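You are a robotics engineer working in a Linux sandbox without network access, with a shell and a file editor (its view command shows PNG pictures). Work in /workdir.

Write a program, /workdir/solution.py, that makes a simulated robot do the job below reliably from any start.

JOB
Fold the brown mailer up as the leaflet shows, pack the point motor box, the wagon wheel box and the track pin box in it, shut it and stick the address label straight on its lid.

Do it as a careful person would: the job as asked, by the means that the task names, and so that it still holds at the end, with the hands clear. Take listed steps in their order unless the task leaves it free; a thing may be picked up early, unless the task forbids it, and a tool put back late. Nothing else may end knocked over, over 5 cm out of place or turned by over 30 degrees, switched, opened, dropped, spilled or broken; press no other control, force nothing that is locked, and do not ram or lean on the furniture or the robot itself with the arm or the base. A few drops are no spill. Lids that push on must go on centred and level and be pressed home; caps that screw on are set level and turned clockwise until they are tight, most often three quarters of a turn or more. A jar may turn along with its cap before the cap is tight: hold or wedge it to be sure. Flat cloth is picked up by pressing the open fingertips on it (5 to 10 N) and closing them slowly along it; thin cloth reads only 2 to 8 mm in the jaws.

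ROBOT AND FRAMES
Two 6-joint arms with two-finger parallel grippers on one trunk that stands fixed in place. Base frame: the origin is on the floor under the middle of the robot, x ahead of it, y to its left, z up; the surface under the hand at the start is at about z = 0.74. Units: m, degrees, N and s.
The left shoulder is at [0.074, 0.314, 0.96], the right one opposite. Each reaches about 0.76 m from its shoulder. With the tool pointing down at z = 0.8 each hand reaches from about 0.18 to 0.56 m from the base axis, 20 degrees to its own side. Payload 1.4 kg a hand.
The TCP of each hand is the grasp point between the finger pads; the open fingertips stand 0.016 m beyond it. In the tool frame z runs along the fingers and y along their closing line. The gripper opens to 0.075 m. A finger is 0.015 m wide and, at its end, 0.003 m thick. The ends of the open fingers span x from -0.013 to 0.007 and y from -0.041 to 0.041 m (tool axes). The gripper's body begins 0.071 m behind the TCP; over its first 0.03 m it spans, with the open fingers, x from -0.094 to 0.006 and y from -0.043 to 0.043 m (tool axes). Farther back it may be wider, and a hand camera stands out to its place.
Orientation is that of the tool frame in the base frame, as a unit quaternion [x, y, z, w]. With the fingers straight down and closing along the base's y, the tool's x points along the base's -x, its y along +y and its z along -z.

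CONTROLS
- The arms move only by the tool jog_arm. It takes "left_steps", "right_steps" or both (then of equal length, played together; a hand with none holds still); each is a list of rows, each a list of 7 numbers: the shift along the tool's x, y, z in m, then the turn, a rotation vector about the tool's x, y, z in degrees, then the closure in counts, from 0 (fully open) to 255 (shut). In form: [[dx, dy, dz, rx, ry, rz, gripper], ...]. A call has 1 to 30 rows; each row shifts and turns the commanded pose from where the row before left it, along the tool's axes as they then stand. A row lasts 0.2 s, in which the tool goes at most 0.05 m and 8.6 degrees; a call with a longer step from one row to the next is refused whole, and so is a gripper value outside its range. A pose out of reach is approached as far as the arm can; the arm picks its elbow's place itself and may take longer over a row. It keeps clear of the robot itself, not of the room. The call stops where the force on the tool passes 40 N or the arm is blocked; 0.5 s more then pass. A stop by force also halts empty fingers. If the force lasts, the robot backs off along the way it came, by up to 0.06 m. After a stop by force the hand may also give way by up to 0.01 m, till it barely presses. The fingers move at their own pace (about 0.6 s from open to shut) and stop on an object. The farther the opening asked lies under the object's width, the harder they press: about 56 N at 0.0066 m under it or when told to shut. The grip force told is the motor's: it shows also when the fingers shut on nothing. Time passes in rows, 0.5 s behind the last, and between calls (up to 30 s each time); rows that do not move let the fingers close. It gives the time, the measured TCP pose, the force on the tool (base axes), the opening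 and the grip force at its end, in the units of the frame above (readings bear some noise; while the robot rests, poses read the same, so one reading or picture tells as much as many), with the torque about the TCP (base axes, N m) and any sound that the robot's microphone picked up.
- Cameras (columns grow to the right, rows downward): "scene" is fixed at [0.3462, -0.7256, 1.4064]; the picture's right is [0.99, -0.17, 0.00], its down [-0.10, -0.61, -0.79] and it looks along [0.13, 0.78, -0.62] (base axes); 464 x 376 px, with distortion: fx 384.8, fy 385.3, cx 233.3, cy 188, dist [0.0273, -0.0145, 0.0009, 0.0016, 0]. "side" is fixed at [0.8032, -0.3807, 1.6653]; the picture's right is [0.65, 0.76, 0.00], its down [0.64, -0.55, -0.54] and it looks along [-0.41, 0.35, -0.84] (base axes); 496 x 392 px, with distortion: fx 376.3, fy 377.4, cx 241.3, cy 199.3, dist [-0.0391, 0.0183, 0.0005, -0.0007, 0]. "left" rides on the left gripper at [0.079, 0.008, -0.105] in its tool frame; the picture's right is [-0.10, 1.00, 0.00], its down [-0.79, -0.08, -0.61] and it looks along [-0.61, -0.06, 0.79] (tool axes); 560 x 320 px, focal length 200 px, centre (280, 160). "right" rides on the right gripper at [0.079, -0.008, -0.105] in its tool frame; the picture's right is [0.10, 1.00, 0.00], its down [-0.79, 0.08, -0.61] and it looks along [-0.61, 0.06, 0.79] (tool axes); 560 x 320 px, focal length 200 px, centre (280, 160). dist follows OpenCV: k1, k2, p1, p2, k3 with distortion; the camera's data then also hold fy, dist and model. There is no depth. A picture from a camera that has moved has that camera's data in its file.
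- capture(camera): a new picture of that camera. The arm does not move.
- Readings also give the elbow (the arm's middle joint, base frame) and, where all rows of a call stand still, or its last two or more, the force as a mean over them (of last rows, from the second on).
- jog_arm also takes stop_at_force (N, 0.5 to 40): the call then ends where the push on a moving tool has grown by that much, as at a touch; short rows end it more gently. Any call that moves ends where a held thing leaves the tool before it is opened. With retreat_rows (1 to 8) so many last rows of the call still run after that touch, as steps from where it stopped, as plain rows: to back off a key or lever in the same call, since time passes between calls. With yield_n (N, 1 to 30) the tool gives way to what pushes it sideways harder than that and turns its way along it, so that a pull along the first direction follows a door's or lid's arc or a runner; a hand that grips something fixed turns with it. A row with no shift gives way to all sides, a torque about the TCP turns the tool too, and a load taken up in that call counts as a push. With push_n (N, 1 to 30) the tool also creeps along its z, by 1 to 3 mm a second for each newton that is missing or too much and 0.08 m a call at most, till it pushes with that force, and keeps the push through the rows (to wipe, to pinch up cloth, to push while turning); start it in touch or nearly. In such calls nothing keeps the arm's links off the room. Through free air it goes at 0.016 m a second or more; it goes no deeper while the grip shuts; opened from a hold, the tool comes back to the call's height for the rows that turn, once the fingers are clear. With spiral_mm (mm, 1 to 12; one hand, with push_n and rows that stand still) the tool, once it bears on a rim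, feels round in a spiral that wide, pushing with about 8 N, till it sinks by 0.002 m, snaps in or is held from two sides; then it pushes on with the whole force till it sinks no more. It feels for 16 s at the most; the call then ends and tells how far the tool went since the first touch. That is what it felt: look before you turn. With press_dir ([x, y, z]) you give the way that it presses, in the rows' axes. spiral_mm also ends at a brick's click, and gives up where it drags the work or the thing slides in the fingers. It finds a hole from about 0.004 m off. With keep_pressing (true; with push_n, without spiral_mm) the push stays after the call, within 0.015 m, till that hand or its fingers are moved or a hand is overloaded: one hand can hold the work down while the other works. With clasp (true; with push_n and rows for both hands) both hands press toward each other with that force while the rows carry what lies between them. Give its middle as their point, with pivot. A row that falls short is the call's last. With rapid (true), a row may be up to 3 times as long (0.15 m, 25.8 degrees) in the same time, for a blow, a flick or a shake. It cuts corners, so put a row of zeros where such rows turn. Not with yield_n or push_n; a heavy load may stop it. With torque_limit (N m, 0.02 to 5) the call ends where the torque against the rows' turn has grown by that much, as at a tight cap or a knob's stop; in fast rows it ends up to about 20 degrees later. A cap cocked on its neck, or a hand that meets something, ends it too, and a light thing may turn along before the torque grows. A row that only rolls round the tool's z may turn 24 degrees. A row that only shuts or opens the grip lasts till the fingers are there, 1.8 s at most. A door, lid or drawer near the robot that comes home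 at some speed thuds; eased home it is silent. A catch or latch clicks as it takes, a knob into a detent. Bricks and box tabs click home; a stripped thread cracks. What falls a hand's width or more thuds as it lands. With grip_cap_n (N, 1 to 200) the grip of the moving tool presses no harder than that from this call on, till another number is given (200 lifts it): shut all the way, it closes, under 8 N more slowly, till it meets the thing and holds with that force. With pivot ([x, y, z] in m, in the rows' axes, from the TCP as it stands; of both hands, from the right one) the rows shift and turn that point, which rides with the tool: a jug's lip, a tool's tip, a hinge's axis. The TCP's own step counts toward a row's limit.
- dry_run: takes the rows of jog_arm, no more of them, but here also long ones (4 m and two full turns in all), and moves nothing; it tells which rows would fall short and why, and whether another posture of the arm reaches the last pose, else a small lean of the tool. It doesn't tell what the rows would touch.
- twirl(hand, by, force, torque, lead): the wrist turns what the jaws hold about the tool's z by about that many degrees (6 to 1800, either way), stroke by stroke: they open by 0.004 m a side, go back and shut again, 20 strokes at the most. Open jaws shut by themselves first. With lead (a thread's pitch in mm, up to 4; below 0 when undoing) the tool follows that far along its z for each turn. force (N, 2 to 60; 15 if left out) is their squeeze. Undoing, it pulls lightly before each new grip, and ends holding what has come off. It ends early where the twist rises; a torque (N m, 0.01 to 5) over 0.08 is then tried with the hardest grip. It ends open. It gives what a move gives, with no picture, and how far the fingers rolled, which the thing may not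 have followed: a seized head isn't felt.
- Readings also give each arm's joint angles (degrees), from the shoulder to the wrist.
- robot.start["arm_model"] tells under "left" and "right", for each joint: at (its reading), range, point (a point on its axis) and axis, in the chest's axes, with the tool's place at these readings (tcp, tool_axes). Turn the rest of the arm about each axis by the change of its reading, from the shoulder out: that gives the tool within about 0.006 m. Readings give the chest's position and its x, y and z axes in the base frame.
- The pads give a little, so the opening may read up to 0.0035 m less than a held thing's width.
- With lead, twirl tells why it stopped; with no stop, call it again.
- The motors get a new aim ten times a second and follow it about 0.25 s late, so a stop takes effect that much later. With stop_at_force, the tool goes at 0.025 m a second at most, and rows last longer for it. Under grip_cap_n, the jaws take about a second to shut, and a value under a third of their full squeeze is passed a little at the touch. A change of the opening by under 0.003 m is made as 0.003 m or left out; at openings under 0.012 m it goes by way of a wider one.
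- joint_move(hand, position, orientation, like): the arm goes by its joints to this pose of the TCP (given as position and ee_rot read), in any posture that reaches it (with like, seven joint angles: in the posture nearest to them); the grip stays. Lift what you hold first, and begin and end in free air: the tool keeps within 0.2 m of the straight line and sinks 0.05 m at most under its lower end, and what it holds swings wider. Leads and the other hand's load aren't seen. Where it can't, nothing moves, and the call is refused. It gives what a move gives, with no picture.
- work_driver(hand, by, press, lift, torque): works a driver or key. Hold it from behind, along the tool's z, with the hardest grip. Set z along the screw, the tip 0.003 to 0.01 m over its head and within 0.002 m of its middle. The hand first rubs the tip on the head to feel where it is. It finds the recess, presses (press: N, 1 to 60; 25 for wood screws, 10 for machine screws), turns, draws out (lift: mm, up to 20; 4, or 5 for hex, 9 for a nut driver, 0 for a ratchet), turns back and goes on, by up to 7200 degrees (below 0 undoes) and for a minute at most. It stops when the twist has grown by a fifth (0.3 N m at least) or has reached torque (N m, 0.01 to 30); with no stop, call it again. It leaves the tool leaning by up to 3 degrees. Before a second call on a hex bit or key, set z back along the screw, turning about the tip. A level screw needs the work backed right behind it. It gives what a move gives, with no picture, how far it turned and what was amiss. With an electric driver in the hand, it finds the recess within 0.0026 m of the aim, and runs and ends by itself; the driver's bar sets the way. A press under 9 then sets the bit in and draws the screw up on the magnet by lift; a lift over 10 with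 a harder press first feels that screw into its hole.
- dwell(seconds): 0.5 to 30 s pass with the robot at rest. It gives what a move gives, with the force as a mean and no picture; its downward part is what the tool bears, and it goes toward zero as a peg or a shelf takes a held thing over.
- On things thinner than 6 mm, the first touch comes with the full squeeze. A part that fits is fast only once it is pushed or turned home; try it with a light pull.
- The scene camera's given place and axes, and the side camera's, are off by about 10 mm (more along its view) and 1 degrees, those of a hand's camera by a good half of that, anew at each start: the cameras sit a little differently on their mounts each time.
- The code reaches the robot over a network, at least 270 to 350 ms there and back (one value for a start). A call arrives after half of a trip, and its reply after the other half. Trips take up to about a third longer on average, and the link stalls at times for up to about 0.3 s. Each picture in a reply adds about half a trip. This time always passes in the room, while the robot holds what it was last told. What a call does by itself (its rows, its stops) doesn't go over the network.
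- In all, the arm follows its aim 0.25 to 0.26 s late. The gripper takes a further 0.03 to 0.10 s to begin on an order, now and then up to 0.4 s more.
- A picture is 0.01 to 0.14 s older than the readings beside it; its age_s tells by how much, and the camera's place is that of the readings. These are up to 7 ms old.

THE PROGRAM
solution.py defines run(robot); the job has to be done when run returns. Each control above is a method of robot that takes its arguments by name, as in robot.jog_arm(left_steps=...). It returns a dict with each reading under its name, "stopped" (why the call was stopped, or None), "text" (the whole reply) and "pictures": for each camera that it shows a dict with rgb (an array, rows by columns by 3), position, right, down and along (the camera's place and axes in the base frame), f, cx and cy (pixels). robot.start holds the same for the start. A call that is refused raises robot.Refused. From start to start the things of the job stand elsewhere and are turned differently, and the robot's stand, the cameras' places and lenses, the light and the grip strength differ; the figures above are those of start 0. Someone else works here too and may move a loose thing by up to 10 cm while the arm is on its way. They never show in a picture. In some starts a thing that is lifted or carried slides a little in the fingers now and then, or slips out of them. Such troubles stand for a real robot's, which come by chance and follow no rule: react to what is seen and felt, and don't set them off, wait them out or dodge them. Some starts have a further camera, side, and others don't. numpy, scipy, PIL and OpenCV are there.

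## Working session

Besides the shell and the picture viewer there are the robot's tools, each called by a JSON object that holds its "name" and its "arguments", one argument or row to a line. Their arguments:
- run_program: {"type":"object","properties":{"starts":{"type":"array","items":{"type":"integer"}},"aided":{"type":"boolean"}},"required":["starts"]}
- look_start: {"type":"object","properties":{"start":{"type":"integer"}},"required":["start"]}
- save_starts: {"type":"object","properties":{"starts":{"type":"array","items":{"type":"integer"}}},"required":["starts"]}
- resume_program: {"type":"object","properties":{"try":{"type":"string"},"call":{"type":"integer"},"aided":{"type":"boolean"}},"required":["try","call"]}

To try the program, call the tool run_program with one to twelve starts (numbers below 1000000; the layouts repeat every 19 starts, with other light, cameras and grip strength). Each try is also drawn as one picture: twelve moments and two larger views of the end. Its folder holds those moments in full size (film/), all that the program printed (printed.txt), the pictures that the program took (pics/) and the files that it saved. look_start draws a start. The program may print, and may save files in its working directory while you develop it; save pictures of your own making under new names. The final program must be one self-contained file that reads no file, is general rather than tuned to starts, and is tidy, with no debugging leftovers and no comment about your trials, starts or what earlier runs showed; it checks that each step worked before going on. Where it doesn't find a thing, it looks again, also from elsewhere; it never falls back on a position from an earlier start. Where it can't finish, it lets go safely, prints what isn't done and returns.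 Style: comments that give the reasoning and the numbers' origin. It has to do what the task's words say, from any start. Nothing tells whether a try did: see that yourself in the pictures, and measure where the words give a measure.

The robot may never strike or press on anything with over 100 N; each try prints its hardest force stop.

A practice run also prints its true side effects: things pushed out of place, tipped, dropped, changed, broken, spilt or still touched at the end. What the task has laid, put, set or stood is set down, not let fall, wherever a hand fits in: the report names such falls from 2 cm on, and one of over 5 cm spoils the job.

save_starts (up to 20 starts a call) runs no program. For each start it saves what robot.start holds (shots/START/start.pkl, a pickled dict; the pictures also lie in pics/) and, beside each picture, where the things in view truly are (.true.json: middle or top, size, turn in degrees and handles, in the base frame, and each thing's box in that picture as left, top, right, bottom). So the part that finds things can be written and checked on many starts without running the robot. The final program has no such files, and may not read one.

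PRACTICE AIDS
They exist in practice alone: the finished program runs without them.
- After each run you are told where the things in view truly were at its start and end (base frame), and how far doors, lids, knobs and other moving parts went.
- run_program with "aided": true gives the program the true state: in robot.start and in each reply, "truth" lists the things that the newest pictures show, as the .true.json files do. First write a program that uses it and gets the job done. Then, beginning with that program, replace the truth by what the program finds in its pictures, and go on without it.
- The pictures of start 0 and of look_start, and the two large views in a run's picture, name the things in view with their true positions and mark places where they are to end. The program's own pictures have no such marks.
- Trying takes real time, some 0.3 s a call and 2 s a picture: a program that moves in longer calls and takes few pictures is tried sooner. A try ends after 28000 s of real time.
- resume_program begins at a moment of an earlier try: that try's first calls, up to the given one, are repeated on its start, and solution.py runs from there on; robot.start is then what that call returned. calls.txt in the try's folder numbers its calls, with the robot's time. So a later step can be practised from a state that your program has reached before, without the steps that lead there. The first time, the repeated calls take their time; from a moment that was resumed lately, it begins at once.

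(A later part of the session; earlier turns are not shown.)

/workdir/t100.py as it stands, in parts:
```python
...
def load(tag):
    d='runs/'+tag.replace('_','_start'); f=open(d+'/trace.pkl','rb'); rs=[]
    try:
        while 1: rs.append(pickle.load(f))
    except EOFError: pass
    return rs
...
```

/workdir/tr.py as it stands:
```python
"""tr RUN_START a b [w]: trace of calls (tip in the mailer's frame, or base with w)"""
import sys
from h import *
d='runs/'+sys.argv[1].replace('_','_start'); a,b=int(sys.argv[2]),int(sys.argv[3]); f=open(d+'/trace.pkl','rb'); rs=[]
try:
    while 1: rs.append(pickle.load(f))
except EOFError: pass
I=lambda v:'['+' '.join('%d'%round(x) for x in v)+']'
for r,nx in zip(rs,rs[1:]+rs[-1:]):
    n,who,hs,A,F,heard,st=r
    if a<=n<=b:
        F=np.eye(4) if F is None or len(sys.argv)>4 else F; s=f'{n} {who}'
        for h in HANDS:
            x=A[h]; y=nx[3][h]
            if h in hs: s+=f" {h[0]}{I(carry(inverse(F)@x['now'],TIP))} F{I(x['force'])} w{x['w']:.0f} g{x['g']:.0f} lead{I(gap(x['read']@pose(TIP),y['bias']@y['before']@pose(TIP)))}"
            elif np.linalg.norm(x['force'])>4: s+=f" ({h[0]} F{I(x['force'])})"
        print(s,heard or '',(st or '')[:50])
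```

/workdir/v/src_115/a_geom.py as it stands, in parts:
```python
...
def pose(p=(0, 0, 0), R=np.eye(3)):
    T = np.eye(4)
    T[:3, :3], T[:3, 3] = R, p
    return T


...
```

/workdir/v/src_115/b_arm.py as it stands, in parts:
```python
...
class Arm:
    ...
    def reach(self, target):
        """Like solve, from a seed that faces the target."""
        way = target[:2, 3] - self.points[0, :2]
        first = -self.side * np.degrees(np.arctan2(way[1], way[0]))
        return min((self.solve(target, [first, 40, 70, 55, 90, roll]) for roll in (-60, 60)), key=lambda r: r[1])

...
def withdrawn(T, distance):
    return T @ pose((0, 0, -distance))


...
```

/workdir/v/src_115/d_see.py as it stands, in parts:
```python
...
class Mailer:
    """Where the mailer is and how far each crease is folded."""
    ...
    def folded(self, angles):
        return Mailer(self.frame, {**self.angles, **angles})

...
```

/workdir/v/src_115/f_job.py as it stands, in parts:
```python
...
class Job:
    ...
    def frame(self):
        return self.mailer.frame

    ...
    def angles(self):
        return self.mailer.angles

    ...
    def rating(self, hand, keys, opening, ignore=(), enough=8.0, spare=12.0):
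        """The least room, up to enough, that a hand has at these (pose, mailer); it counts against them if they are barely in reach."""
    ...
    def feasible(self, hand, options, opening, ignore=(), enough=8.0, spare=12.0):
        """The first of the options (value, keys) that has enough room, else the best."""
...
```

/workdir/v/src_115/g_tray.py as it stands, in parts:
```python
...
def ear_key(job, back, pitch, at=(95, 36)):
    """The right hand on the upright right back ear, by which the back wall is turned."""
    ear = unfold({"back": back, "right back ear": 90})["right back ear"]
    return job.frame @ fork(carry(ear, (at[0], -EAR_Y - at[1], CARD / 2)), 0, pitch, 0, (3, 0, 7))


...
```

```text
truly, at the end (base frame, m): address label middle [0.449, -0.045, 0.815], turned -89.0 degrees; brown mailer left wall top middle [0.444, 0.069, 0.814], turned to 94.7 degrees (shut 90.0, open 0.0); brown mailer left outer wall middle [0.444, 0.073, 0.778], turned to 89.7 degrees (shut 90.0, open 0.0); brown mailer left inner wall middle [0.444, 0.066, 0.778], turned to 84.8 degrees (shut 90.0, open 0.0); order board middle [0.658, 0.273, 0.743], turned 55.0 degrees; brown mailer lid middle [0.443, -0.021, 0.812], turned to 91.5 degrees (shut 90.0, open 0.0); brown mailer front wall middle [0.386, -0.02, 0.778], turned to 89.4 degrees (shut 90.0, open 0.0); label feeder middle [0.568, -0.402, 0.777], turned -69.0 degrees
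truly, parts that move: brown mailer right front ear turns from 90 (shut) to 0 (open) degrees: -0 at the start, -75.5 to 161.1 on the way, 89.5 at the end; brown mailer right outer wall turns from 90 (shut) to 0 (open) degrees: -0 at the start, -0.3 to 90.3 on the way, 89.7 at the end; brown mailer front wall turns from 90 (shut) to 0 (open) degrees: 0 at the start, 0 to 162.3 on the way, 89.4 at the end; brown mailer right wall top turns from 90 (shut) to 0 (open) degrees: 0 at the start, -0.4 to 99.3 on the way, 94.6 at the end; brown mailer right inner wall turns from 90 (shut) to 0 (open) degrees: 0 at the start, -0.5 to 105.4 on the way, 84.8 at the end; brown mailer right back ear turns from 90 (shut) to 0 (open) degrees: 0 at the start, 0 to 165.1 on the way, 89.5 at the end; brown mailer back wall turns from 90 (shut) to 0 (open) degrees: -0 at the start, -0 to 92.4 on the way, 90.9 at the end; brown mailer left front ear turns from 90 (shut) to 0 (open) degrees: -0 at the start, -38.4 to 160.1 on the way, 89.5 at the end

start 163: the program ran to its end; ended at 1227 s after 832 calls; force stops 0; side effects: none; picture: runs/115_start163/film.png
truly, at the start (base frame, m): brown mailer middle [0.279, -0.02, 0.741], turned -74.0 degrees; point motor box middle [0.524, 0.347, 0.754], turned -83.0 degrees; brown mailer inside top [0.282, -0.019, 0.743], turned -74.0 degrees; wagon wheel box middle [0.443, 0.337, 0.754], turned -83.0 degrees; track pin box middle [0.361, 0.328, 0.754], turned -83.0 degrees; address label middle [0.382, -0.382, 0.815], turned -94.0 degrees; brown mailer front wall middle [0.189, -0.046, 0.741], turned to 0.0 degrees (shut 90.0, open 0.0); brown mailer back wall middle [0.368, 0.005, 0.741], turned to -0.0 degrees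 (shut 90.0, open 0.0); brown mailer left back ear middle [0.335, 0.116, 0.741], turned to 0.0 degrees (shut 90.0, open 0.0); brown mailer right outer wall middle [0.314, -0.145, 0.741], turned to -0.0 degrees (shut 90.0, open 0.0); brown mailer left inner wall middle [0.221, 0.181, 0.741], turned to 0.0 degrees (shut 90.0, open 0.0); brown mailer left wall top middle [0.232, 0.143, 0.741], turned to 0.0 degrees (shut 90.0, open 0.0); brown mailer right front ear middle [0.222, -0.156, 0.741], turned to -0.0 degrees (shut 90.0, open 0.0); brown mailer left lid wing middle [0.426, 0.135, 0.741], turned to 0.0 degrees (shut 90.0, open 0.0); brown mailer left outer wall middle [0.243, 0.105, 0.741], turned to -0.0 degrees (shut 90.0, open 0.0); brown mailer right back ear middle [0.398, -0.106, 0.741], turned to 0.0 degrees (shut 90.0, open 0.0)
truly, at the end (base frame, m): address label middle [0.456, -0.031, 0.814], turned -93.0 degrees; order board middle [0.445, 0.337, 0.743], turned -84.0 degrees; label feeder middle [0.425, -0.385, 0.777], turned -94.0 degrees; brown mailer left wall top middle [0.463, 0.081, 0.814], turned to 94.7 degrees (shut 90.0, open 0.0); brown mailer left inner wall middle [0.463, 0.077, 0.778], turned to 84.8 degrees (shut 90.0, open 0.0); brown mailer left lid wing middle [0.464, 0.073, 0.785], turned to 89.2 degrees (shut 90.0, open 0.0); brown mailer front wall middle [0.401, -0.006, 0.778], turned to 89.3 degrees (shut 90.0, open 0.0); brown mailer tuck flap middle [0.404, -0.006, 0.777], turned to 88.3 degrees (shut 90.0, open 0.0); brown mailer lid middle [0.458, -0.009, 0.812], turned to 91.4 degrees (shut 90.0, open 0.0)
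truly, parts that move: brown mailer front wall turns from 90 (shut) to 0 (open) degrees: 0 at the start, 0 to 162.2 on the way, 89.3 at the end; brown mailer back wall turns from 90 (shut) to 0 (open) degrees: -0 at the start, -0 to 92 on the way, 91 at the end; brown mailer left back ear turns from 90 (shut) to 0 (open) degrees: 0 at the start, 0 to 160.3 on the way, 89.5 at the end; brown mailer right outer wall turns from 90 (shut) to 0 (open) degrees: -0 at the start, -0.7 to 90.3 on the way, 89.6 at the end; brown mailer left inner wall turns from 90 (shut) to 0 (open) degrees: 0 at the start, -1.1 to 107.1 on the way, 84.8 at the end; brown mailer left wall top turns from 90 (shut) to 0 (open) degrees: 0 at the start, -1 to 97.9 on the way, 94.7 at the end; brown mailer right front ear turns from 90 (shut) to 0 (open) degrees: -0 at the start, -75.2 to 160.7 on the way, 89.5 at the end; brown mailer left lid wing turns from 90 (shut) to 0 (open) degrees: 0 at the start, -2 to 91.2 on the way, 89.2 at the end

start 164: the program ran to its end; ended at 1320 s after 868 calls; force stops 0; side effects: none; picture: runs/115_start164/film.png
truly, at the start (base frame, m): brown mailer middle [0.387, -0.019, 0.741], turned -96.0 degrees; point motor box middle [0.513, 0.348, 0.754], turned 99.0 degrees; brown mailer inside top [0.391, -0.019, 0.743], turned -96.0 degrees; wagon wheel box middle [0.594, 0.36, 0.754], turned 99.0 degrees; track pin box middle [0.675, 0.372, 0.754], turned 99.0 degrees; address label middle [0.5, -0.393, 0.815], turned -67.0 degrees; brown mailer right front ear middle [0.284, -0.124, 0.741], turned to -0.0 degrees (shut 90.0, open 0.0); brown mailer right outer wall middle [0.374, -0.148, 0.741], turned to -0.0 degrees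 (shut 90.0, open 0.0); brown mailer front wall middle [0.294, -0.01, 0.741], turned to 0.0 degrees (shut 90.0, open 0.0); brown mailer right wall top middle [0.37, -0.188, 0.741], turned to 0.0 degrees (shut 90.0, open 0.0); brown mailer right inner wall middle [0.366, -0.227, 0.741], turned to 0.0 degrees (shut 90.0, open 0.0); brown mailer right back ear middle [0.467, -0.142, 0.741], turned to 0.0 degrees (shut 90.0, open 0.0); brown mailer back wall middle [0.479, -0.028, 0.741], turned to -0.0 degrees (shut 90.0, open 0.0); brown mailer left front ear middle [0.307, 0.105, 0.741], turned to -0.0 degrees (shut 90.0, open 0.0); brown mailer left outer wall middle [0.399, 0.111, 0.741], turned to -0.0 degrees (shut 90.0, open 0.0); brown mailer right lid wing middle [0.559, -0.145, 0.741], turned to 0.0 degrees (shut 90.0, open 0.0)
truly, at the end (base frame, m): address label middle [0.457, -0.029, 0.814], turned -93.0 degrees; label feeder middle [0.54, -0.376, 0.777], turned -67.0 degrees; brown mailer right wall top middle [0.451, -0.101, 0.814], turned to 93.6 degrees (shut 90.0, open 0.0); brown mailer right outer wall middle [0.451, -0.104, 0.778], turned to 89.6 degrees (shut 90.0, open 0.0); order board middle [0.595, 0.36, 0.743], turned 99.0 degrees; brown mailer right inner wall middle [0.452, -0.097, 0.778], turned to 85.8 degrees (shut 90.0, open 0.0); brown mailer right lid wing middle [0.454, -0.093, 0.785], turned to 89.2 degrees (shut 90.0, open 0.0); brown mailer left wall top middle [0.461, 0.079, 0.814], turned to 94.0 degrees (shut 90.0, open 0.0); brown mailer left outer wall middle [0.461, 0.083, 0.778], turned to 89.6 degrees (shut 90.0, open 0.0); brown mailer left inner wall middle [0.461, 0.076, 0.778], turned to 85.5 degrees (shut 90.0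, open 0.0); brown mailer left lid wing middle [0.462, 0.071, 0.785], turned to 89.2 degrees (shut 90.0, open 0.0); brown mailer lid middle [0.456, -0.011, 0.812], turned to 91.5 degrees (shut 90.0, open 0.0); brown mailer front wall middle [0.399, -0.008, 0.778], turned to 89.4 degrees (shut 90.0, open 0.0); brown mailer back wall middle [0.512, -0.014, 0.778], turned to 91.0 degrees (shut 90.0, open 0.0)
truly, parts that move: brown mailer right front ear turns from 90 (shut) to 0 (open) degrees: -0 at the start, -74.7 to 162.3 on the way, 89.5 at the end; brown mailer right outer wall turns from 90 (shut) to 0 (open) degrees: -0 at the start, -0.1 to 90.3 on the way, 89.6 at the end; brown mailer front wall turns from 90 (shut) to 0 (open) degrees: 0 at the start, 0 to 162.2 on the way, 89.4 at the end; brown mailer right wall top turns from 90 (shut) to 0 (open) degrees: 0 at the start, -0.6 to 99.3 on the way, 93.6 at the end; brown mailer right inner wall turns from 90 (shut) to 0 (open) degrees: 0 at the start, -0.6 to 107.4 on the way, 85.8 at the end; brown mailer right back ear turns from 90 (shut) to 0 (open) degrees: 0 at the start, 0 to 165.5 on the way, 89.5 at the end; brown mailer back wall turns from 90 (shut) to 0 (open) degrees: -0 at the start, -0 to 92.4 on the way, 91 at the end; brown mailer left front ear turns from 90 (shut) to 0 (open) degrees: -0 at the start, -36.8 to 160.1 on the way, 89.5 at the end

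start 165: the program ran to its end; ended at 1446 s after 950 calls; force stops 0; side effects: none; picture: runs/115_start165/film.png
truly, at the start (base frame, m): brown mailer middle [0.427, -0.017, 0.741], turned -85.0 degrees; point motor box middle [0.391, 0.358, 0.754], turned 107.0 degrees; brown mailer inside top [0.431, -0.017, 0.743], turned -85.0 degrees; wagon wheel box middle [0.469, 0.382, 0.754], turned 107.0 degrees; track pin box middle [0.548, 0.406, 0.754], turned 107.0 degrees; address label middle [0.546, -0.371, 0.815], turned -90.0 degrees; brown mailer front wall middle [0.335, -0.026, 0.741], turned to 0.0 degrees (shut 90.0, open 0.0); brown mailer right front ear middle [0.347, -0.14, 0.741], turned to -0.0 degrees (shut 90.0, open 0.0); brown mailer left front ear middle [0.325, 0.089, 0.741], turned to -0.0 degrees (shut 90.0, open 0.0); brown mailer right outer wall middle [0.44, -0.146, 0.741], turned to -0.0 degrees (shut 90.0, open 0.0); brown mailer left outer wall middle [0.415, 0.112, 0.741], turned to -0.0 degrees (shut 90.0, open 0.0); brown mailer right wall top middle [0.443, -0.186, 0.741], turned to 0.0 degrees (shut 90.0, open 0.0); brown mailer left wall top middle [0.411, 0.152, 0.741], turned to 0.0 degrees (shut 90.0, open 0.0); brown mailer back wall middle [0.52, -0.008, 0.741], turned to -0.0 degrees (shut 90.0, open 0.0); brown mailer right inner wall middle [0.447, -0.225, 0.741], turned to 0.0 degrees (shut 90.0, open 0.0); brown mailer right back ear middle [0.529, -0.123, 0.741], turned to 0.0 degrees (shut 90.0, open 0.0)
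truly, at the end (base frame, m): address label middle [0.447, -0.043, 0.814], turned -91.0 degrees; order board middle [0.467, 0.382, 0.743], turned 107.0 degrees; brown mailer left wall top middle [0.452, 0.067, 0.814], turned to 93.1 degrees (shut 90.0, open 0.0); brown mailer left outer wall middle [0.452, 0.071, 0.778], turned to 89.6 degrees (shut 90.0, open 0.0); brown mailer left inner wall middle [0.451, 0.064, 0.778], turned to 86.4 degrees (shut 90.0, open 0.0); brown mailer left lid wing middle [0.453, 0.059, 0.785], turned to 89.2 degrees (shut 90.0, open 0.0); label feeder middle [0.59, -0.371, 0.777], turned -90.0 degrees; brown mailer right wall top middle [0.445, -0.113, 0.814], turned to 94.6 degrees (shut 90.0, open 0.0); brown mailer front wall middle [0.391, -0.021, 0.778], turned to 89.3 degrees (shut 90.0, open 0.0); brown mailer lid middle [0.448, -0.023, 0.812], turned to 91.4 degrees (shut 90.0, open 0.0); brown mailer tuck flap middle [0.394, -0.021, 0.777], turned to 88.2 degrees (shut 90.0, open 0.0); brown mailer right outer wall middle [0.444, -0.116, 0.778], turned to 89.7 degrees (shut 90.0, open 0.0); brown mailer right inner wall middle [0.445, -0.109, 0.778], turned to 84.8 degrees (shut 90.0, open 0.0); brown mailer right lid wing middle [0.447, -0.105, 0.785], turned to 89.2 degrees (shut 90.0, open 0.0)
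truly, parts that move: brown mailer front wall turns from 90 (shut) to 0 (open) degrees: 0 at the start, 0 to 152.5 on the way, 89.3 at the end; brown mailer right front ear turns from 90 (shut) to 0 (open) degrees: -0 at the start, -40.6 to 161.6 on the way, 89.5 at the end; brown mailer left front ear turns from 90 (shut) to 0 (open) degrees: -0 at the start, -29.3 to 160.2 on the way, 89.5 at the end; brown mailer right outer wall turns from 90 (shut) to 0 (open) degrees: -0 at the start, -0.7 to 90.3 on the way, 89.7 at the end; brown mailer left outer wall turns from 90 (shut) to 0 (open) degrees: -0 at the start, -0.8 to 90.3 on the way, 89.6 at the end; brown mailer right wall top turns from 90 (shut) to 0 (open) degrees: 0 at the start, -0.9 to 99.4 on the way, 94.6 at the end; brown mailer left wall top turns from 90 (shut) to 0 (open) degrees: 0 at the start, 0 to 99.2 on the way, 93.1 at the end; brown mailer back wall turns from 90 (shut) to 0 (open) degrees: -0 at the start, -0 to 92.4 on the way, 91 at the end

start 166: the program ran to its end; ended at 1357 s after 990 calls; force stops 0; side effects: none; picture: runs/115_start166/film.png
truly, at the start (base frame, m): brown mailer middle [0.249, -0.017, 0.741], turned -102.0 degrees; point motor box middle [0.435, 0.436, 0.754], turned 2.0 degrees; brown mailer inside top [0.253, -0.018, 0.743], turned -102.0 degrees; wagon wheel box middle [0.439, 0.354, 0.754], turned 2.0 degrees; track pin box middle [0.442, 0.273, 0.754], turned 2.0 degrees; address label middle [0.357, -0.433, 0.815], turned -68.0 degrees; brown mailer back wall middle [0.341, -0.036, 0.741], turned to -0.0 degrees (shut 90.0, open 0.0); brown mailer front wall middle [0.159, 0.002, 0.741], turned to 0.0 degrees (shut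 90.0, open 0.0); brown mailer left outer wall middle [0.276, 0.11, 0.741], turned to -0.0 degrees (shut 90.0, open 0.0); brown mailer left back ear middle [0.362, 0.077, 0.741], turned to 0.0 degrees (shut 90.0, open 0.0); brown mailer right outer wall middle [0.223, -0.144, 0.741], turned to -0.0 degrees (shut 90.0, open 0.0); brown mailer right back ear middle [0.316, -0.148, 0.741], turned to 0.0 degrees (shut 90.0, open 0.0); brown mailer left front ear middle [0.183, 0.114, 0.741], turned to -0.0 degrees (shut 90.0, open 0.0); brown mailer lid middle [0.43, -0.054, 0.741], turned to -0.0 degrees (shut 90.0, open 0.0); brown mailer right front ear middle [0.136, -0.111, 0.741], turned to -0.0 degrees (shut 90.0, open 0.0); brown mailer left wall top middle [0.284, 0.149, 0.741], turned to 0.0 degrees (shut 90.0, open 0.0)
truly, at the end (base frame, m): address label middle [0.449, -0.032, 0.814], turned -92.0 degrees; label feeder middle [0.397, -0.417, 0.777], turned -68.0 degrees; order board middle [0.445, 0.357, 0.743], turned 2.0 degrees; brown mailer right wall top middle [0.448, -0.103, 0.814], turned to 94.7 degrees (shut 90.0, open 0.0); brown mailer right outer wall middle [0.448, -0.106, 0.778], turned to 89.7 degrees (shut 90.0, open 0.0); brown mailer right inner wall middle [0.448, -0.099, 0.778], turned to 84.8 degrees (shut 90.0, open 0.0); brown mailer right lid wing middle [0.45, -0.095, 0.785], turned to 89.2 degrees (shut 90.0, open 0.0); brown mailer lid middle [0.452, -0.012, 0.812], turned to 91.4 degrees (shut 90.0, open 0.0); brown mailer front wall middle [0.395, -0.01, 0.778], turned to 89.3 degrees (shut 90.0, open 0.0); brown mailer back wall middle [0.507, -0.015, 0.778], turned to 91.0 degrees (shut 90.0, open 0.0)
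truly, parts that move: brown mailer back wall turns from 90 (shut) to 0 (open) degrees: -0 at the start, -0 to 92.4 on the way, 91 at the end; brown mailer front wall turns from 90 (shut) to 0 (open) degrees: 0 at the start, 0 to 153 on the way, 89.3 at the end; brown mailer left outer wall turns from 90 (shut) to 0 (open) degrees: -0 at the start, -0.7 to 90.3 on the way, 89.6 at the end; brown mailer left back ear turns from 90 (shut) to 0 (open) degrees: 0 at the start, 0 to 164 on the way, 89.5 at the end; brown mailer right outer wall turns from 90 (shut) to 0 (open) degrees: -0 at the start, -0.1 to 90.3 on the way, 89.7 at the end; brown mailer right back ear turns from 90 (shut) to 0 (open) degrees: 0 at the start, 0 to 163.4 on the way, 89.5 at the end; brown mailer left front ear turns from 90 (shut) to 0 (open) degrees: -0 at the start, -43.3 to 160.2 on the way, 89.5 at the end; brown mailer lid turns from 90 (shut) to 0 (open) degrees: -0 at the start, -2.5 to 91.4 on the way, 91.4 at the end

start 167: the program ran to its end; ended at 1393 s after 947 calls; force stops 1, the hardest at 45 N; side effects: none; picture: runs/115_start167/film.png
truly, at the start (base frame, m): brown mailer middle [0.261, -0.016, 0.741], turned -83.0 degrees; point motor box middle [0.244, 0.361, 0.754], turned 97.0 degrees; brown mailer inside top [0.265, -0.015, 0.743], turned -83.0 degrees; wagon wheel box middle [0.325, 0.37, 0.754], turned 97.0 degrees; track pin box middle [0.407, 0.38, 0.754], turned 97.0 degrees; address label middle [0.364, -0.367, 0.815], turned -69.0 degrees; order board middle [0.323, 0.37, 0.743], turned 97.0 degrees; brown mailer back wall middle [0.353, -0.004, 0.741], turned to -0.0 degrees (shut 90.0, open 0.0); brown mailer front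 wall middle [0.169, -0.027, 0.741], turned to 0.0 degrees (shut 90.0, open 0.0); brown mailer right outer wall middle [0.277, -0.145, 0.741], turned to -0.0 degrees (shut 90.0, open 0.0); brown mailer left outer wall middle [0.245, 0.113, 0.741], turned to -0.0 degrees (shut 90.0, open 0.0); brown mailer right back ear middle [0.366, -0.119, 0.741], turned to 0.0 degrees (shut 90.0, open 0.0); brown mailer left back ear middle [0.337, 0.11, 0.741], turned to 0.0 degrees (shut 90.0, open 0.0); brown mailer right front ear middle [0.184, -0.141, 0.741], turned to -0.0 degrees (shut 90.0, open 0.0); brown mailer left front ear middle [0.156, 0.087, 0.741], turned to -0.0 degrees (shut 90.0, open 0.0); brown mailer right wall top middle [0.282, -0.184, 0.741], turned to 0.0 degrees (shut 90.0, open 0.0)
truly, at the end (base frame, m): address label middle [0.432, -0.033, 0.814], turned -98.0 degrees; order board middle [0.323, 0.37, 0.743], turned 97.0 degrees; label feeder middle [0.404, -0.351, 0.777], turned -69.0 degrees; brown mailer left wall top middle [0.445, 0.076, 0.814], turned to 93.2 degrees (shut 90.0, open 0.0); brown mailer left outer wall middle [0.445, 0.079, 0.778], turned to 89.6 degrees (shut 90.0, open 0.0); brown mailer left inner wall middle [0.444, 0.072, 0.778], turned to 86.4 degrees (shut 90.0, open 0.0); brown mailer left lid wing middle [0.446, 0.068, 0.785], turned to 89.0 degrees (shut 90.0, open 0.0); brown mailer front wall middle [0.379, -0.008, 0.778], turned to 89.4 degrees (shut 90.0, open 0.0); brown mailer lid middle [0.436, -0.014, 0.812], turned to 91.4 degrees (shut 90.0, open 0.0)
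truly, parts that move: brown mailer back wall turns from 90 (shut) to 0 (open) degrees: -0 at the start, -0 to 92.4 on the way, 91 at the end; brown mailer front wall turns from 90 (shut) to 0 (open) degrees: 0 at the start, 0 to 162 on the way, 89.4 at the end; brown mailer right outer wall turns from 90 (shut) to 0 (open) degrees: -0 at the start, -0.1 to 90.3 on the way, 89.7 at the end; brown mailer left outer wall turns from 90 (shut) to 0 (open) degrees: -0 at the start, -2.5 to 90.3 on the way, 89.6 at the end; brown mailer right back ear turns from 90 (shut) to 0 (open) degrees: 0 at the start, 0 to 164.7 on the way, 89.5 at the end; brown mailer left back ear turns from 90 (shut) to 0 (open) degrees: 0 at the start, 0 to 161.9 on the way, 89.5 at the end; brown mailer right front ear turns from 90 (shut) to 0 (open) degrees: -0 at the start, -73.3 to 160.1 on the way, 89.5 at the end; brown mailer left front ear turns from 90 (shut) to 0 (open) degrees: -0 at the start, -73.3 to 161.1 on the way, 89.5 at the end
```

```bash
cd /workdir; grep -E '!!|Defeat|STOP.*limit|MODE [12]' runs/115_start*/log.txt | cut -c10-210; ./lg 115_146 ears last 40 200; tail -12 runs/115_start146/log.txt | cut -c1-250
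```

```text
start146/log.txt:  !! raising the back wall: the right hand cannot reach [440. -94. 830.]
start146/log.txt:  !! raising the back wall: the right hand cannot reach [441. -95. 830.]
start146/log.txt:  !! raising the back wall: the right hand cannot reach [442. -95. 830.]
start146/log.txt:  !! raising the back wall: the right hand cannot reach [441. -95. 830.]
start146/log.txt:  !! raising the back wall: the right hand cannot reach [441. -95. 830.]
start146/log.txt:    raise Defeat(what)
start146/log.txt:lib.Defeat: raising the back wall
start157/log.txt:   STOP 74 stopped in row 3 (left hand): the force on the tool passed its limit at 40 N (the readings are from after the 
start159/log.txt:MODE 2
start159/log.txt:   STOP 309 stopped in row 1 (left hand): the force on the tool passed its limit at 40 N (the readings are from after the 
start159/log.txt:  !! rolling the right side wall in: forced
start159/log.txt:  !! packing the wagon wheel box: the left arm was stopped on its way: stopped in row 10 (left hand): the held thing left the tool; the commanded pose is now the measured one
start159/log.txt:  !! sticking the label on: the right hand has shut to 5 mm, not on what it should hold
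start159/log.txt:  !! sticking the label on: the right hand has shut to 0 mm, not on what it should hold
start160/log.txt:MODE 1
start160/log.txt:  !! rolling the left side wall in: forced
start160/log.txt:  !! packing the wagon wheel box: the left hand has shut to 0 mm, not on what it should hold
start160/log.txt:  !! packing the wagon wheel box: the left hand has shut to 0 mm, not on what it should hold
start161/log.txt:MODE 1
start161/log.txt:   STOP 317 stopped in row 1 (right hand): the force on the tool passed its limit at 40 N (the readings are from after the
start161/log.txt:  !! rolling the left side wall in: forced
start165/log.txt:  !! rolling the right side wall in: the mailer is not to be seen in the shape expected
start167/log.txt:MODE 1
start167/log.txt:  !! rolling the left side wall in: forced
start167/log.txt:   STOP 526 stopped in row 6 (left hand): the force on the tool passed its limit at 45 N (the readings are from after the 
start167/log.txt:  !! rolling the left side wall in: the move was stopped: stopped in row 6 (left hand): the force on the tool passed its limit at 45 N (the readings are from after the stop); the comma
start167/log.txt:  !! shutting the lid: the move was stopped: stopped in row 2 (left hand): the held thing left the tool; the commanded pose is now the measured one
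CHECK ears 212 284s cpu16 [351 -4] 0
[230] check 2v 0.91/362 e[-4 -1 0] back=26/26
 !! raising the back wall: the right hand cannot reach [440 -94 830]
[235] check 2v 0.93/586 e[-3 -1 0] back=26
 !! raising the back wall: the right hand cannot reach [441 -95 830]
[237] check 2v 0.92/582 e[-2 -1 0] back=26
 !! raising the back wall: the right hand cannot reach [442 -95 830]
[239] check 2v 0.92/583 e[-3 -1 0] back=26
 !! raising the back wall: the right hand cannot reach [441 -95 830]
[241] check 2v 0.93/586 e[-2 -1 0] back=26
 !! raising the back wall: the right hand cannot reach [441 -95 830]
[243] check 2v 0.92/578 e[-3 -1 0] back=26
lib.Defeat: raising the back wall

    fold_ends(job)
    ~~~~~~~~~^^^^^
  File "/workdir/src/g_tray.py", line 356, in fold_ends
    raise_back(job)
    ~~~~~~~~~~^^^^^
  File "/workdir/src/g_tray.py", line 254, in raise_back
    job.insist("raising the back wall", act, check, 6)
    ~~~~~~~~~~^^^^^^^^^^^^^^^^^^^^^^^^^^^^^^^^^^^^^^^^
  File "/workdir/src/f_job.py", line 298, in insist
    raise Defeat(what)
lib.Defeat: raising the back wall
```

```bash
cd /workdir && cat > t104.py <<'EOF'
from h import *
import glob
for d in ['runs/115_start146','runs/114_start146']+sorted(glob.glob('runs/115_start1[56]*'))+sorted(glob.glob('runs/114_start14[0-5]')):
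    job=pickle.load(open(d+'/ck_ears.pkl','rb'))[1]; job.mailer=Mailer(pose((3.5,2,0))@job.frame,{**job.angles,'back':26}); arm=job.arms['right']; arm.trim=np.eye(4)
    def pitch(angle, choices):
        options = [(p, [(withdrawn(ear_key(job, angle, p), d), job.mailer.folded({"back": angle})) for d in (0, 10)]) for p in choices]
        return job.feasible("right", options, 10, ("fingers right back ear", "fingers back", "fingers right outer"), 5, 0)
    last=pitch(97,range(55,20,-3)); first=pitch(26,np.arange(max(last-97+26,-24),last+4,3))
    print(d[5:],job.frame[:2,3].round(),arm.errors[12:15].round(),last,first,[[round(arm.reach(withdrawn(ear_key(job,26,p),dd))[1]) for dd in (0,10,35)] for p in (first,first+3,first+6,first+9)])
EOF
python3 t104.py; python3 tr.py 115_157 70 76; python3 tr.py 115_159 305 311;  python3 tr.py 115_161 313 319; python3 tr.py 115_167 512 530; ./lg 115_167 twisted left 30 170
```

```text
115_start146 [355.  -2.] [11. -4. -4.] 55 -13 [[0, 0, 2], [0, 0, 0], [0, 0, 0], [0, 0, 0]]
114_start146 [355.   3.] [11. -4. -3.] 55 -13 [[0, 0, 3], [0, 0, 0], [0, 0, 0], [0, 0, 0]]
115_start157 [346.   6.] [19.  3. -4.] 52 -16 [[0, 0, 3], [0, 0, 0], [0, 0, 0], [0, 0, 0]]
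115_start158 [326. -56.] [-1. -5. -2.] 52 -19 [[0, 0, 6], [0, 0, 0], [0, 0, 0], [0, 0, 0]]
115_start159 [345.  13.] [-10.  -1.  -2.] 55 -10 [[0, 0, 3], [0, 0, 0], [0, 0, 0], [0, 0, 0]]
115_start160 [371.  -1.] [-0.  0. -5.] 55 -7 [[0, 0, 0], [0, 0, 0], [0, 0, 0], [0, 0, 0]]
115_start161 [355.  -5.] [-16. -13.  -2.] 55 -7 [[0, 0, 2], [0, 0, 0], [0, 0, 0], [0, 0, 0]]
115_start162 [342.   0.] [-9. -3. -1.] 55 -13 [[0, 0, 3], [0, 0, 0], [0, 0, 0], [0, 0, 0]]
115_start163 [331.  -9.] [-0. -2. -2.] 55 -16 [[0, 0, 3], [0, 0, 0], [0, 0, 0], [0, 0, 0]]
115_start164 [348.   1.] [-4. -8. -3.] 55 -10 [[0, 0, 3], [0, 0, 0], [0, 0, 0], [0, 0, 0]]
115_start165 [357.   2.] [11. -4. -5.] 55 -13 [[0, 0, 7], [0, 0, 0], [0, 0, 0], [0, 0, 0]]
115_start166 [333.  -0.] [-7.  1. -1.] 55 -13 [[0, 0, 6], [0, 0, 0], [0, 0, 0], [0, 0, 0]]
115_start167 [328.   7.] [-6.  3. -3.] 52 -16 [[0, 0, 2], [0, 0, 0], [0, 0, 0], [0, 0, 0]]
114_start140 [348.   3.] [-11.  -2.  -1.] 55 -10 [[0, 0, 5], [0, 0, 0], [0, 0, 0], [0, 0, 0]]
114_start141 [370.   3.] [-1.  1. -4.] 55 -7 [[0, 0, 0], [0, 0, 0], [0, 0, 0], [0, 0, 0]]
114_start142 [349.  -9.] [-16. -13.  -1.] 55 -7 [[0, 0, 1], [0, 0, 0], [0, 0, 0], [0, 0, 0]]
114_start143 [341.  -2.] [-8. -3. -0.] 55 -13 [[0, 0, 1], [0, 0, 0], [0, 0, 0], [0, 0, 0]]
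114_start144 [329.  -9.] [ 0. -2. -3.] 52 -16 [[0, 0, 3], [0, 0, 0], [0, 0, 0], [0, 0, 0]]
114_start145 [350.   3.] [-3. -7. -2.] 55 -10 [[0, 0, 2], [0, 0, 0], [0, 0, 0], [0, 0, 0]]
70 slide:50 slide:65 l[-55 134 3] F[0 -7 14] w0 g42 lead[-31 48 -21 10 7 2]  
72 slide:50 slide:65 l[-49 144 3] F[-2 -7 19] w0 g42 lead[-29 52 -20 12 6 3]  
74 slide:50 slide:65 l[-42 121 8] F[0 0 2] w0 g0 lead[0 0 0 0 0 0]  stopped in row 3 (left hand): the force on the too
305 settle:386 approach:179 l[-97 35 16] F[0 0 -1] w75 g0 lead[1 0 1 0 0 0]  
306 touch:356 nip:99 l[-97 30 4] F[-2 1 4] w75 g0 lead[0 -1 -1 0 0 0]  
307 nip:100 stand_up:179 l[-90 29 7] F[0 -1 1] w75 g0 lead[0 0 -1 0 0 0]  
308 nip:102 stand_up:179 l[-93 29 0] F[2 0 20] w74 g0 lead[-11 3 -7 0 2 0]  
309 grasp:389 nip:104 l[-92 28 2] F[0 0 21] w70 g4 lead[0 0 0 0 0 0]  stopped in row 1 (left hand): the force on the too
310 grasp:389 nip:104 l[-93 29 2] F[0 0 2] w66 g0 lead[1 1 0 0 0 0]  
311 grasp:389 nip:104 l[-94 29 2] F[0 0 3] w63 g0 lead[2 0 -1 0 0 0]  
313 settle:386 approach:179 r[-98 -34 16] F[-1 -1 0] w75 g0 lead[2 -1 0 0 0 -1]  
314 touch:356 nip:99 r[-98 -31 4] F[1 -1 5] w75 g0 lead[1 0 -1 0 0 0]  
315 nip:100 stand_up:179 r[-90 -29 7] F[-2 -1 0] w75 g0 lead[1 -1 -1 0 0 0]  
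316 nip:102 stand_up:179 r[-93 -30 1] F[2 0 20] w74 g0 lead[-12 -5 -7 -1 3 0]  
317 grasp:389 nip:104 r[-92 -29 2] F[-1 -1 21] w69 g0 lead[0 0 0 0 0 0]  stopped in row 1 (right hand): the force on the to
318 grasp:389 nip:104 r[-91 -30 2] F[-2 0 4] w66 g1 lead[0 0 0 0 0 0]  
319 grasp:389 nip:104 r[-92 -30 3] F[0 0 4] w63 g2 lead[0 0 0 0 0 0]  
512 let_go:275 fold_side:220 l[-22 86 59] F[0 0 0] w30 g0 lead[1 1 2 0 0 0]  
513 travel:136 park:165 l[-18 386 210] F[-1 0 -1] w30 g0 lead[1 0 0 0 0 -1]  
520 travel:136 approach:171 l[-15 92 99] F[-1 1 0] w24 g0 lead[2 -2 -4 0 0 0]  
522 approach:178 fold_side:201 l[-14 90 98] F[0 -1 0] w24 g0 lead[1 0 -3 0 0 0]  
523 settle:386 approach:179 l[-13 89 95] F[0 0 1] w24 g0 lead[1 1 -3 0 0 0]  
524 settle:386 approach:179 l[-14 90 94] F[0 0 0] w24 g0 lead[2 1 -2 0 0 0]  
525 settle:386 approach:179 l[-13 90 94] F[0 -1 0] w24 g0 lead[2 0 -2 0 0 0]  
526 seat_wall:167 fold_side:210 l[17 86 77] F[-3 1 10] w24 g0 lead[0 0 0 0 0 0]  stopped in row 6 (left hand): the force on the too
527 let_go:268 fold_side:220 l[17 90 77] F[-4 3 12] w38 g0 lead[0 -4 0 -1 0 0]  
528 let_go:275 fold_side:220 l[12 92 114] F[-1 0 -1] w39 g0 lead[5 -2 8 0 -2 0]  
529 travel:136 park:165 l[-4 393 205] F[1 0 0] w39 g0 lead[2 -4 4 -1 -2 0]  
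CHECK twisted 466 683s cpu42 [365 -9] 0
[468] approach 1v 0.77/127 e[-1 1 0] back=37/36
[478] hold_back_up 2v 0.81/389 e[1 1 -1] back=89/89 RBear=89/83
[480] approach 1v 0.82/285 e[2 1 -0] RBear=89/84
[496] lift_side 4v 0.70/609 moved[-2.5 -2.4 3.9] e[-2 2 -0] TILT4 Louter=35 Ltop=7/9 Linner=6/11
[498] sunk 2v 0.77/392 e[-1 3 -0] TILT3 back=90/87 Linner=6/11
[500] approach 1v 0.62/134 moved[2.7 -2.9 0.3] e[3 0 -0] TILT3 Linner=6/11
 STOP 507 stopped in row 6 (left hand): the held thing left the tool; the commanded pose is now the measured one
[515] sunk 2v 0.82/428 moved[-9.3 -3.8 1 ] e[1 2 -0] back=89/88
 !! rolling the left side wall in: forced
[519] check 4v 0.78/621 e[0 2 -0] Louter=96 Linner=56/107
[521] approach 1v 0.75/193 e[-0 4 -0]
 STOP 526 stopped in row 6 (left hand): the force on the tool passed its limit at 45 N (the readings are from after the 
[531] sunk 2v 0.78/410 moved[10.4 -2.7 -6.2] e[0 2 -1] back=88/88
 !! rolling the left side wall in: the move was stopped: stopped in row 6 (left hand): the force on the tool passed its limit at 45 N (the readings are from after the sto
[535] check 4v 0.80/611 e[0 2 -1] Louter=50
[539] sunk 4v 0.81/611 e[0 2 -1] back=88/88 Louter=49
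[541] approach 1v 0.72/180 e[1 2 -0] Ltop=56/45 Linner=56/63
 NOTE 553 heard click, click
[558] check 2v 0.71/263 e[1 3 -0] Louter=90/90
CHECK left 558 873s cpu54 [365 -19] -1
```

```bash
cd /workdir && cat > t105.py <<'EOF'
from h import *
job=pickle.load(open('runs/115_start146/ck_last.pkl','rb'))[1]; arm=job.arms['right']; start=job.angles['back']; print(job.frame[:3,3],start,arm.trim[:3,3])
ig=("fingers right back ear", "fingers back", "fingers right outer")
for p in range(55,40,-3): print('last',p,job.rating('right',[(withdrawn(ear_key(job,97,p),d),job.mailer.folded({'back':97})) for d in (0,10)],10,ig,5,0))
for p in range(-19,0,3): print(p,round(job.rating('right',[(withdrawn(ear_key(job,start,p),d),job.mailer) for d in (0,10)],10,ig,5,0),1),[(round(arm.reach(withdrawn(ear_key(job,start,p),d))[1])) for d in (0,10,22,35)],withdrawn(ear_key(job,start,p),35)[:3,3].round(),arm.reach(withdrawn(ear_key(job,start,p),35))[0].round())
print(arm.limits)
EOF
python3 t105.py; ./lg 115_165 left tray 30 170;  ./lg 115_160 motor wheel 30 170; ./lg 115_159 shut last 30 170
```

```text
[352.4  -3.4 740. ] 25.618503869340906 [ 2.  -0.9 -0.6]
last 55 5
last 52 5
last 49 5
last 46 3.6303549127289187
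last 43 -1.0695629238487
-19 -2.7 [3, 13, 17, 21] [443. -95. 829.] [24. 68. 37. 83. 82. 24.]
-16 5 [0, 0, 3, 16] [441. -95. 830.] [24. 68. 37. 83. 83. 25.]
-13 5 [0, 0, 0, 0] [439. -95. 831.] [25. 64. 43. 82. 85. 25.]
-10 5 [0, 0, 0, 0] [437. -95. 831.] [25. 59. 51. 76. 86. 26.]
-7 5 [0, 0, 0, 0] [435. -95. 832.] [26. 55. 59. 70. 87. 27.]
-4 5 [0, 0, 0, 0] [433. -95. 832.] [26. 51. 65. 65. 88. 28.]
-1 5 [0, 0, 0, 0] [430. -95. 833.] [27. 47. 71. 60. 90. 28.]
[[-148.  173.]
 [ -88.  118.]
 [   2.  175.]
 [ -88.   88.]
 [   2.  178.]
 [-118.  118.]]
CHECK left 570 878s cpu50 [367 -9] 0
[572] approach 1v 0.73/173 e[0 1 -0]
[589] approach 1v 0.74/226 e[-2 0 0]
[606] lift_side LOST {'Ltop': 81, 'Linner': 100}
 !! rolling the right side wall in: the mailer is not to be seen in the shape expected
[613] check 4v 0.53/556 moved[6.8 0.8 -0.5] e[-6 0 -0] TILT8 Router=36 Rtop=11
 bias 9 right [-6 -4 -8 1 -0 -1] [0 -0 0]
[618] approach 4v 0.48/513 e[-6 0 -0] TILT8
 NOTE 628 heard click, click
[634] check 2v 0.70/194 moved[-4.2 2 1.6] e[-4 0 0] TILT3 Router=89/90
CHECK tray 636 1042s cpu63 [370 -5] 1
CHECK motor 660 1055s cpu54 [450 -10] 0
 grip 6 wagon wheel box 0.0 -0.8 45
 grip -5 wagon wheel box -26.0 -0.9 45
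 bear 0 5 [0.9 3.4 11.2] 775.4
 bear 0 5 [1.6 1.9 7.8] 775.9
 bear 0 5 [0.6 2 6.6] 775.9
 touch left -15.2 [1 2 7]
 !! packing the wagon wheel box: the left hand has shut to 0 mm, not on what it should hold
 grip -5 wagon wheel box -26.0 -0.8 45
 bear 0 5 [-0.4 2.3 12.5] 774.2
 bear 0 5 [-0.8 -0.4 7.1] 775.0
 touch left -13.7 [-1 -0 7]
 !! packing the wagon wheel box: the left hand has shut to 0 mm, not on what it should hold
 grip -3 wagon wheel box -26.0 -0.9 45
 grip 6 wagon wheel box 0.0 -0.8 45
[716] approach 1v 0.96/160 e[0 -2 -0]
 slid 0 [-4 0 2]
[732] approach 1v 0.72/171 moved[2.9 1.4 -0.6] e[1 -2 -1]
 inside 0 1528.2
CHECK wheel 735 1156s cpu59 [452 -10] -1
CHECK shut 860 1405s cpu80 [453 -11] 2
 grip 6 (45, 0, -1)
 !! sticking the label on: the right hand has shut to 5 mm, not on what it should hold
[890] approach 1v 0.85/193 e[3 -1 0]
 label 0 False
 grip 6 (45, 0, -1)
 STOP 916 stopped in row 1 (right hand): the held thing left the tool; the commanded pose is now the measured one
 STOP 918 stopped in row 1 (right hand): the held thing left the tool; the commanded pose is now the measured one
 !! sticking the label on: the right hand has shut to 0 mm, not on what it should hold
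[926] approach 1v 0.84/189 e[3 -2 0]
 label 0 False
 grip 6 (45, 0, -1)
[962] approach 1v 0.69/186 moved[-0.2 -2.6 0.2] e[3 -4 0]
[972] approach 2v 0.71/229 moved[-2.4 3.1 -0.2] e[2 -1 0]
[984] approach 1v 0.99/145 e[-0 -2 -0]
[998] approach 1v 0.73/172 moved[2.7 0.2 -0.3] e[3 -1 -0]
 label 0 [2.4 -3.6 0 0 -0 1.1]
CHECK stuck 1004 1602s cpu88 [452 -11] 1
```

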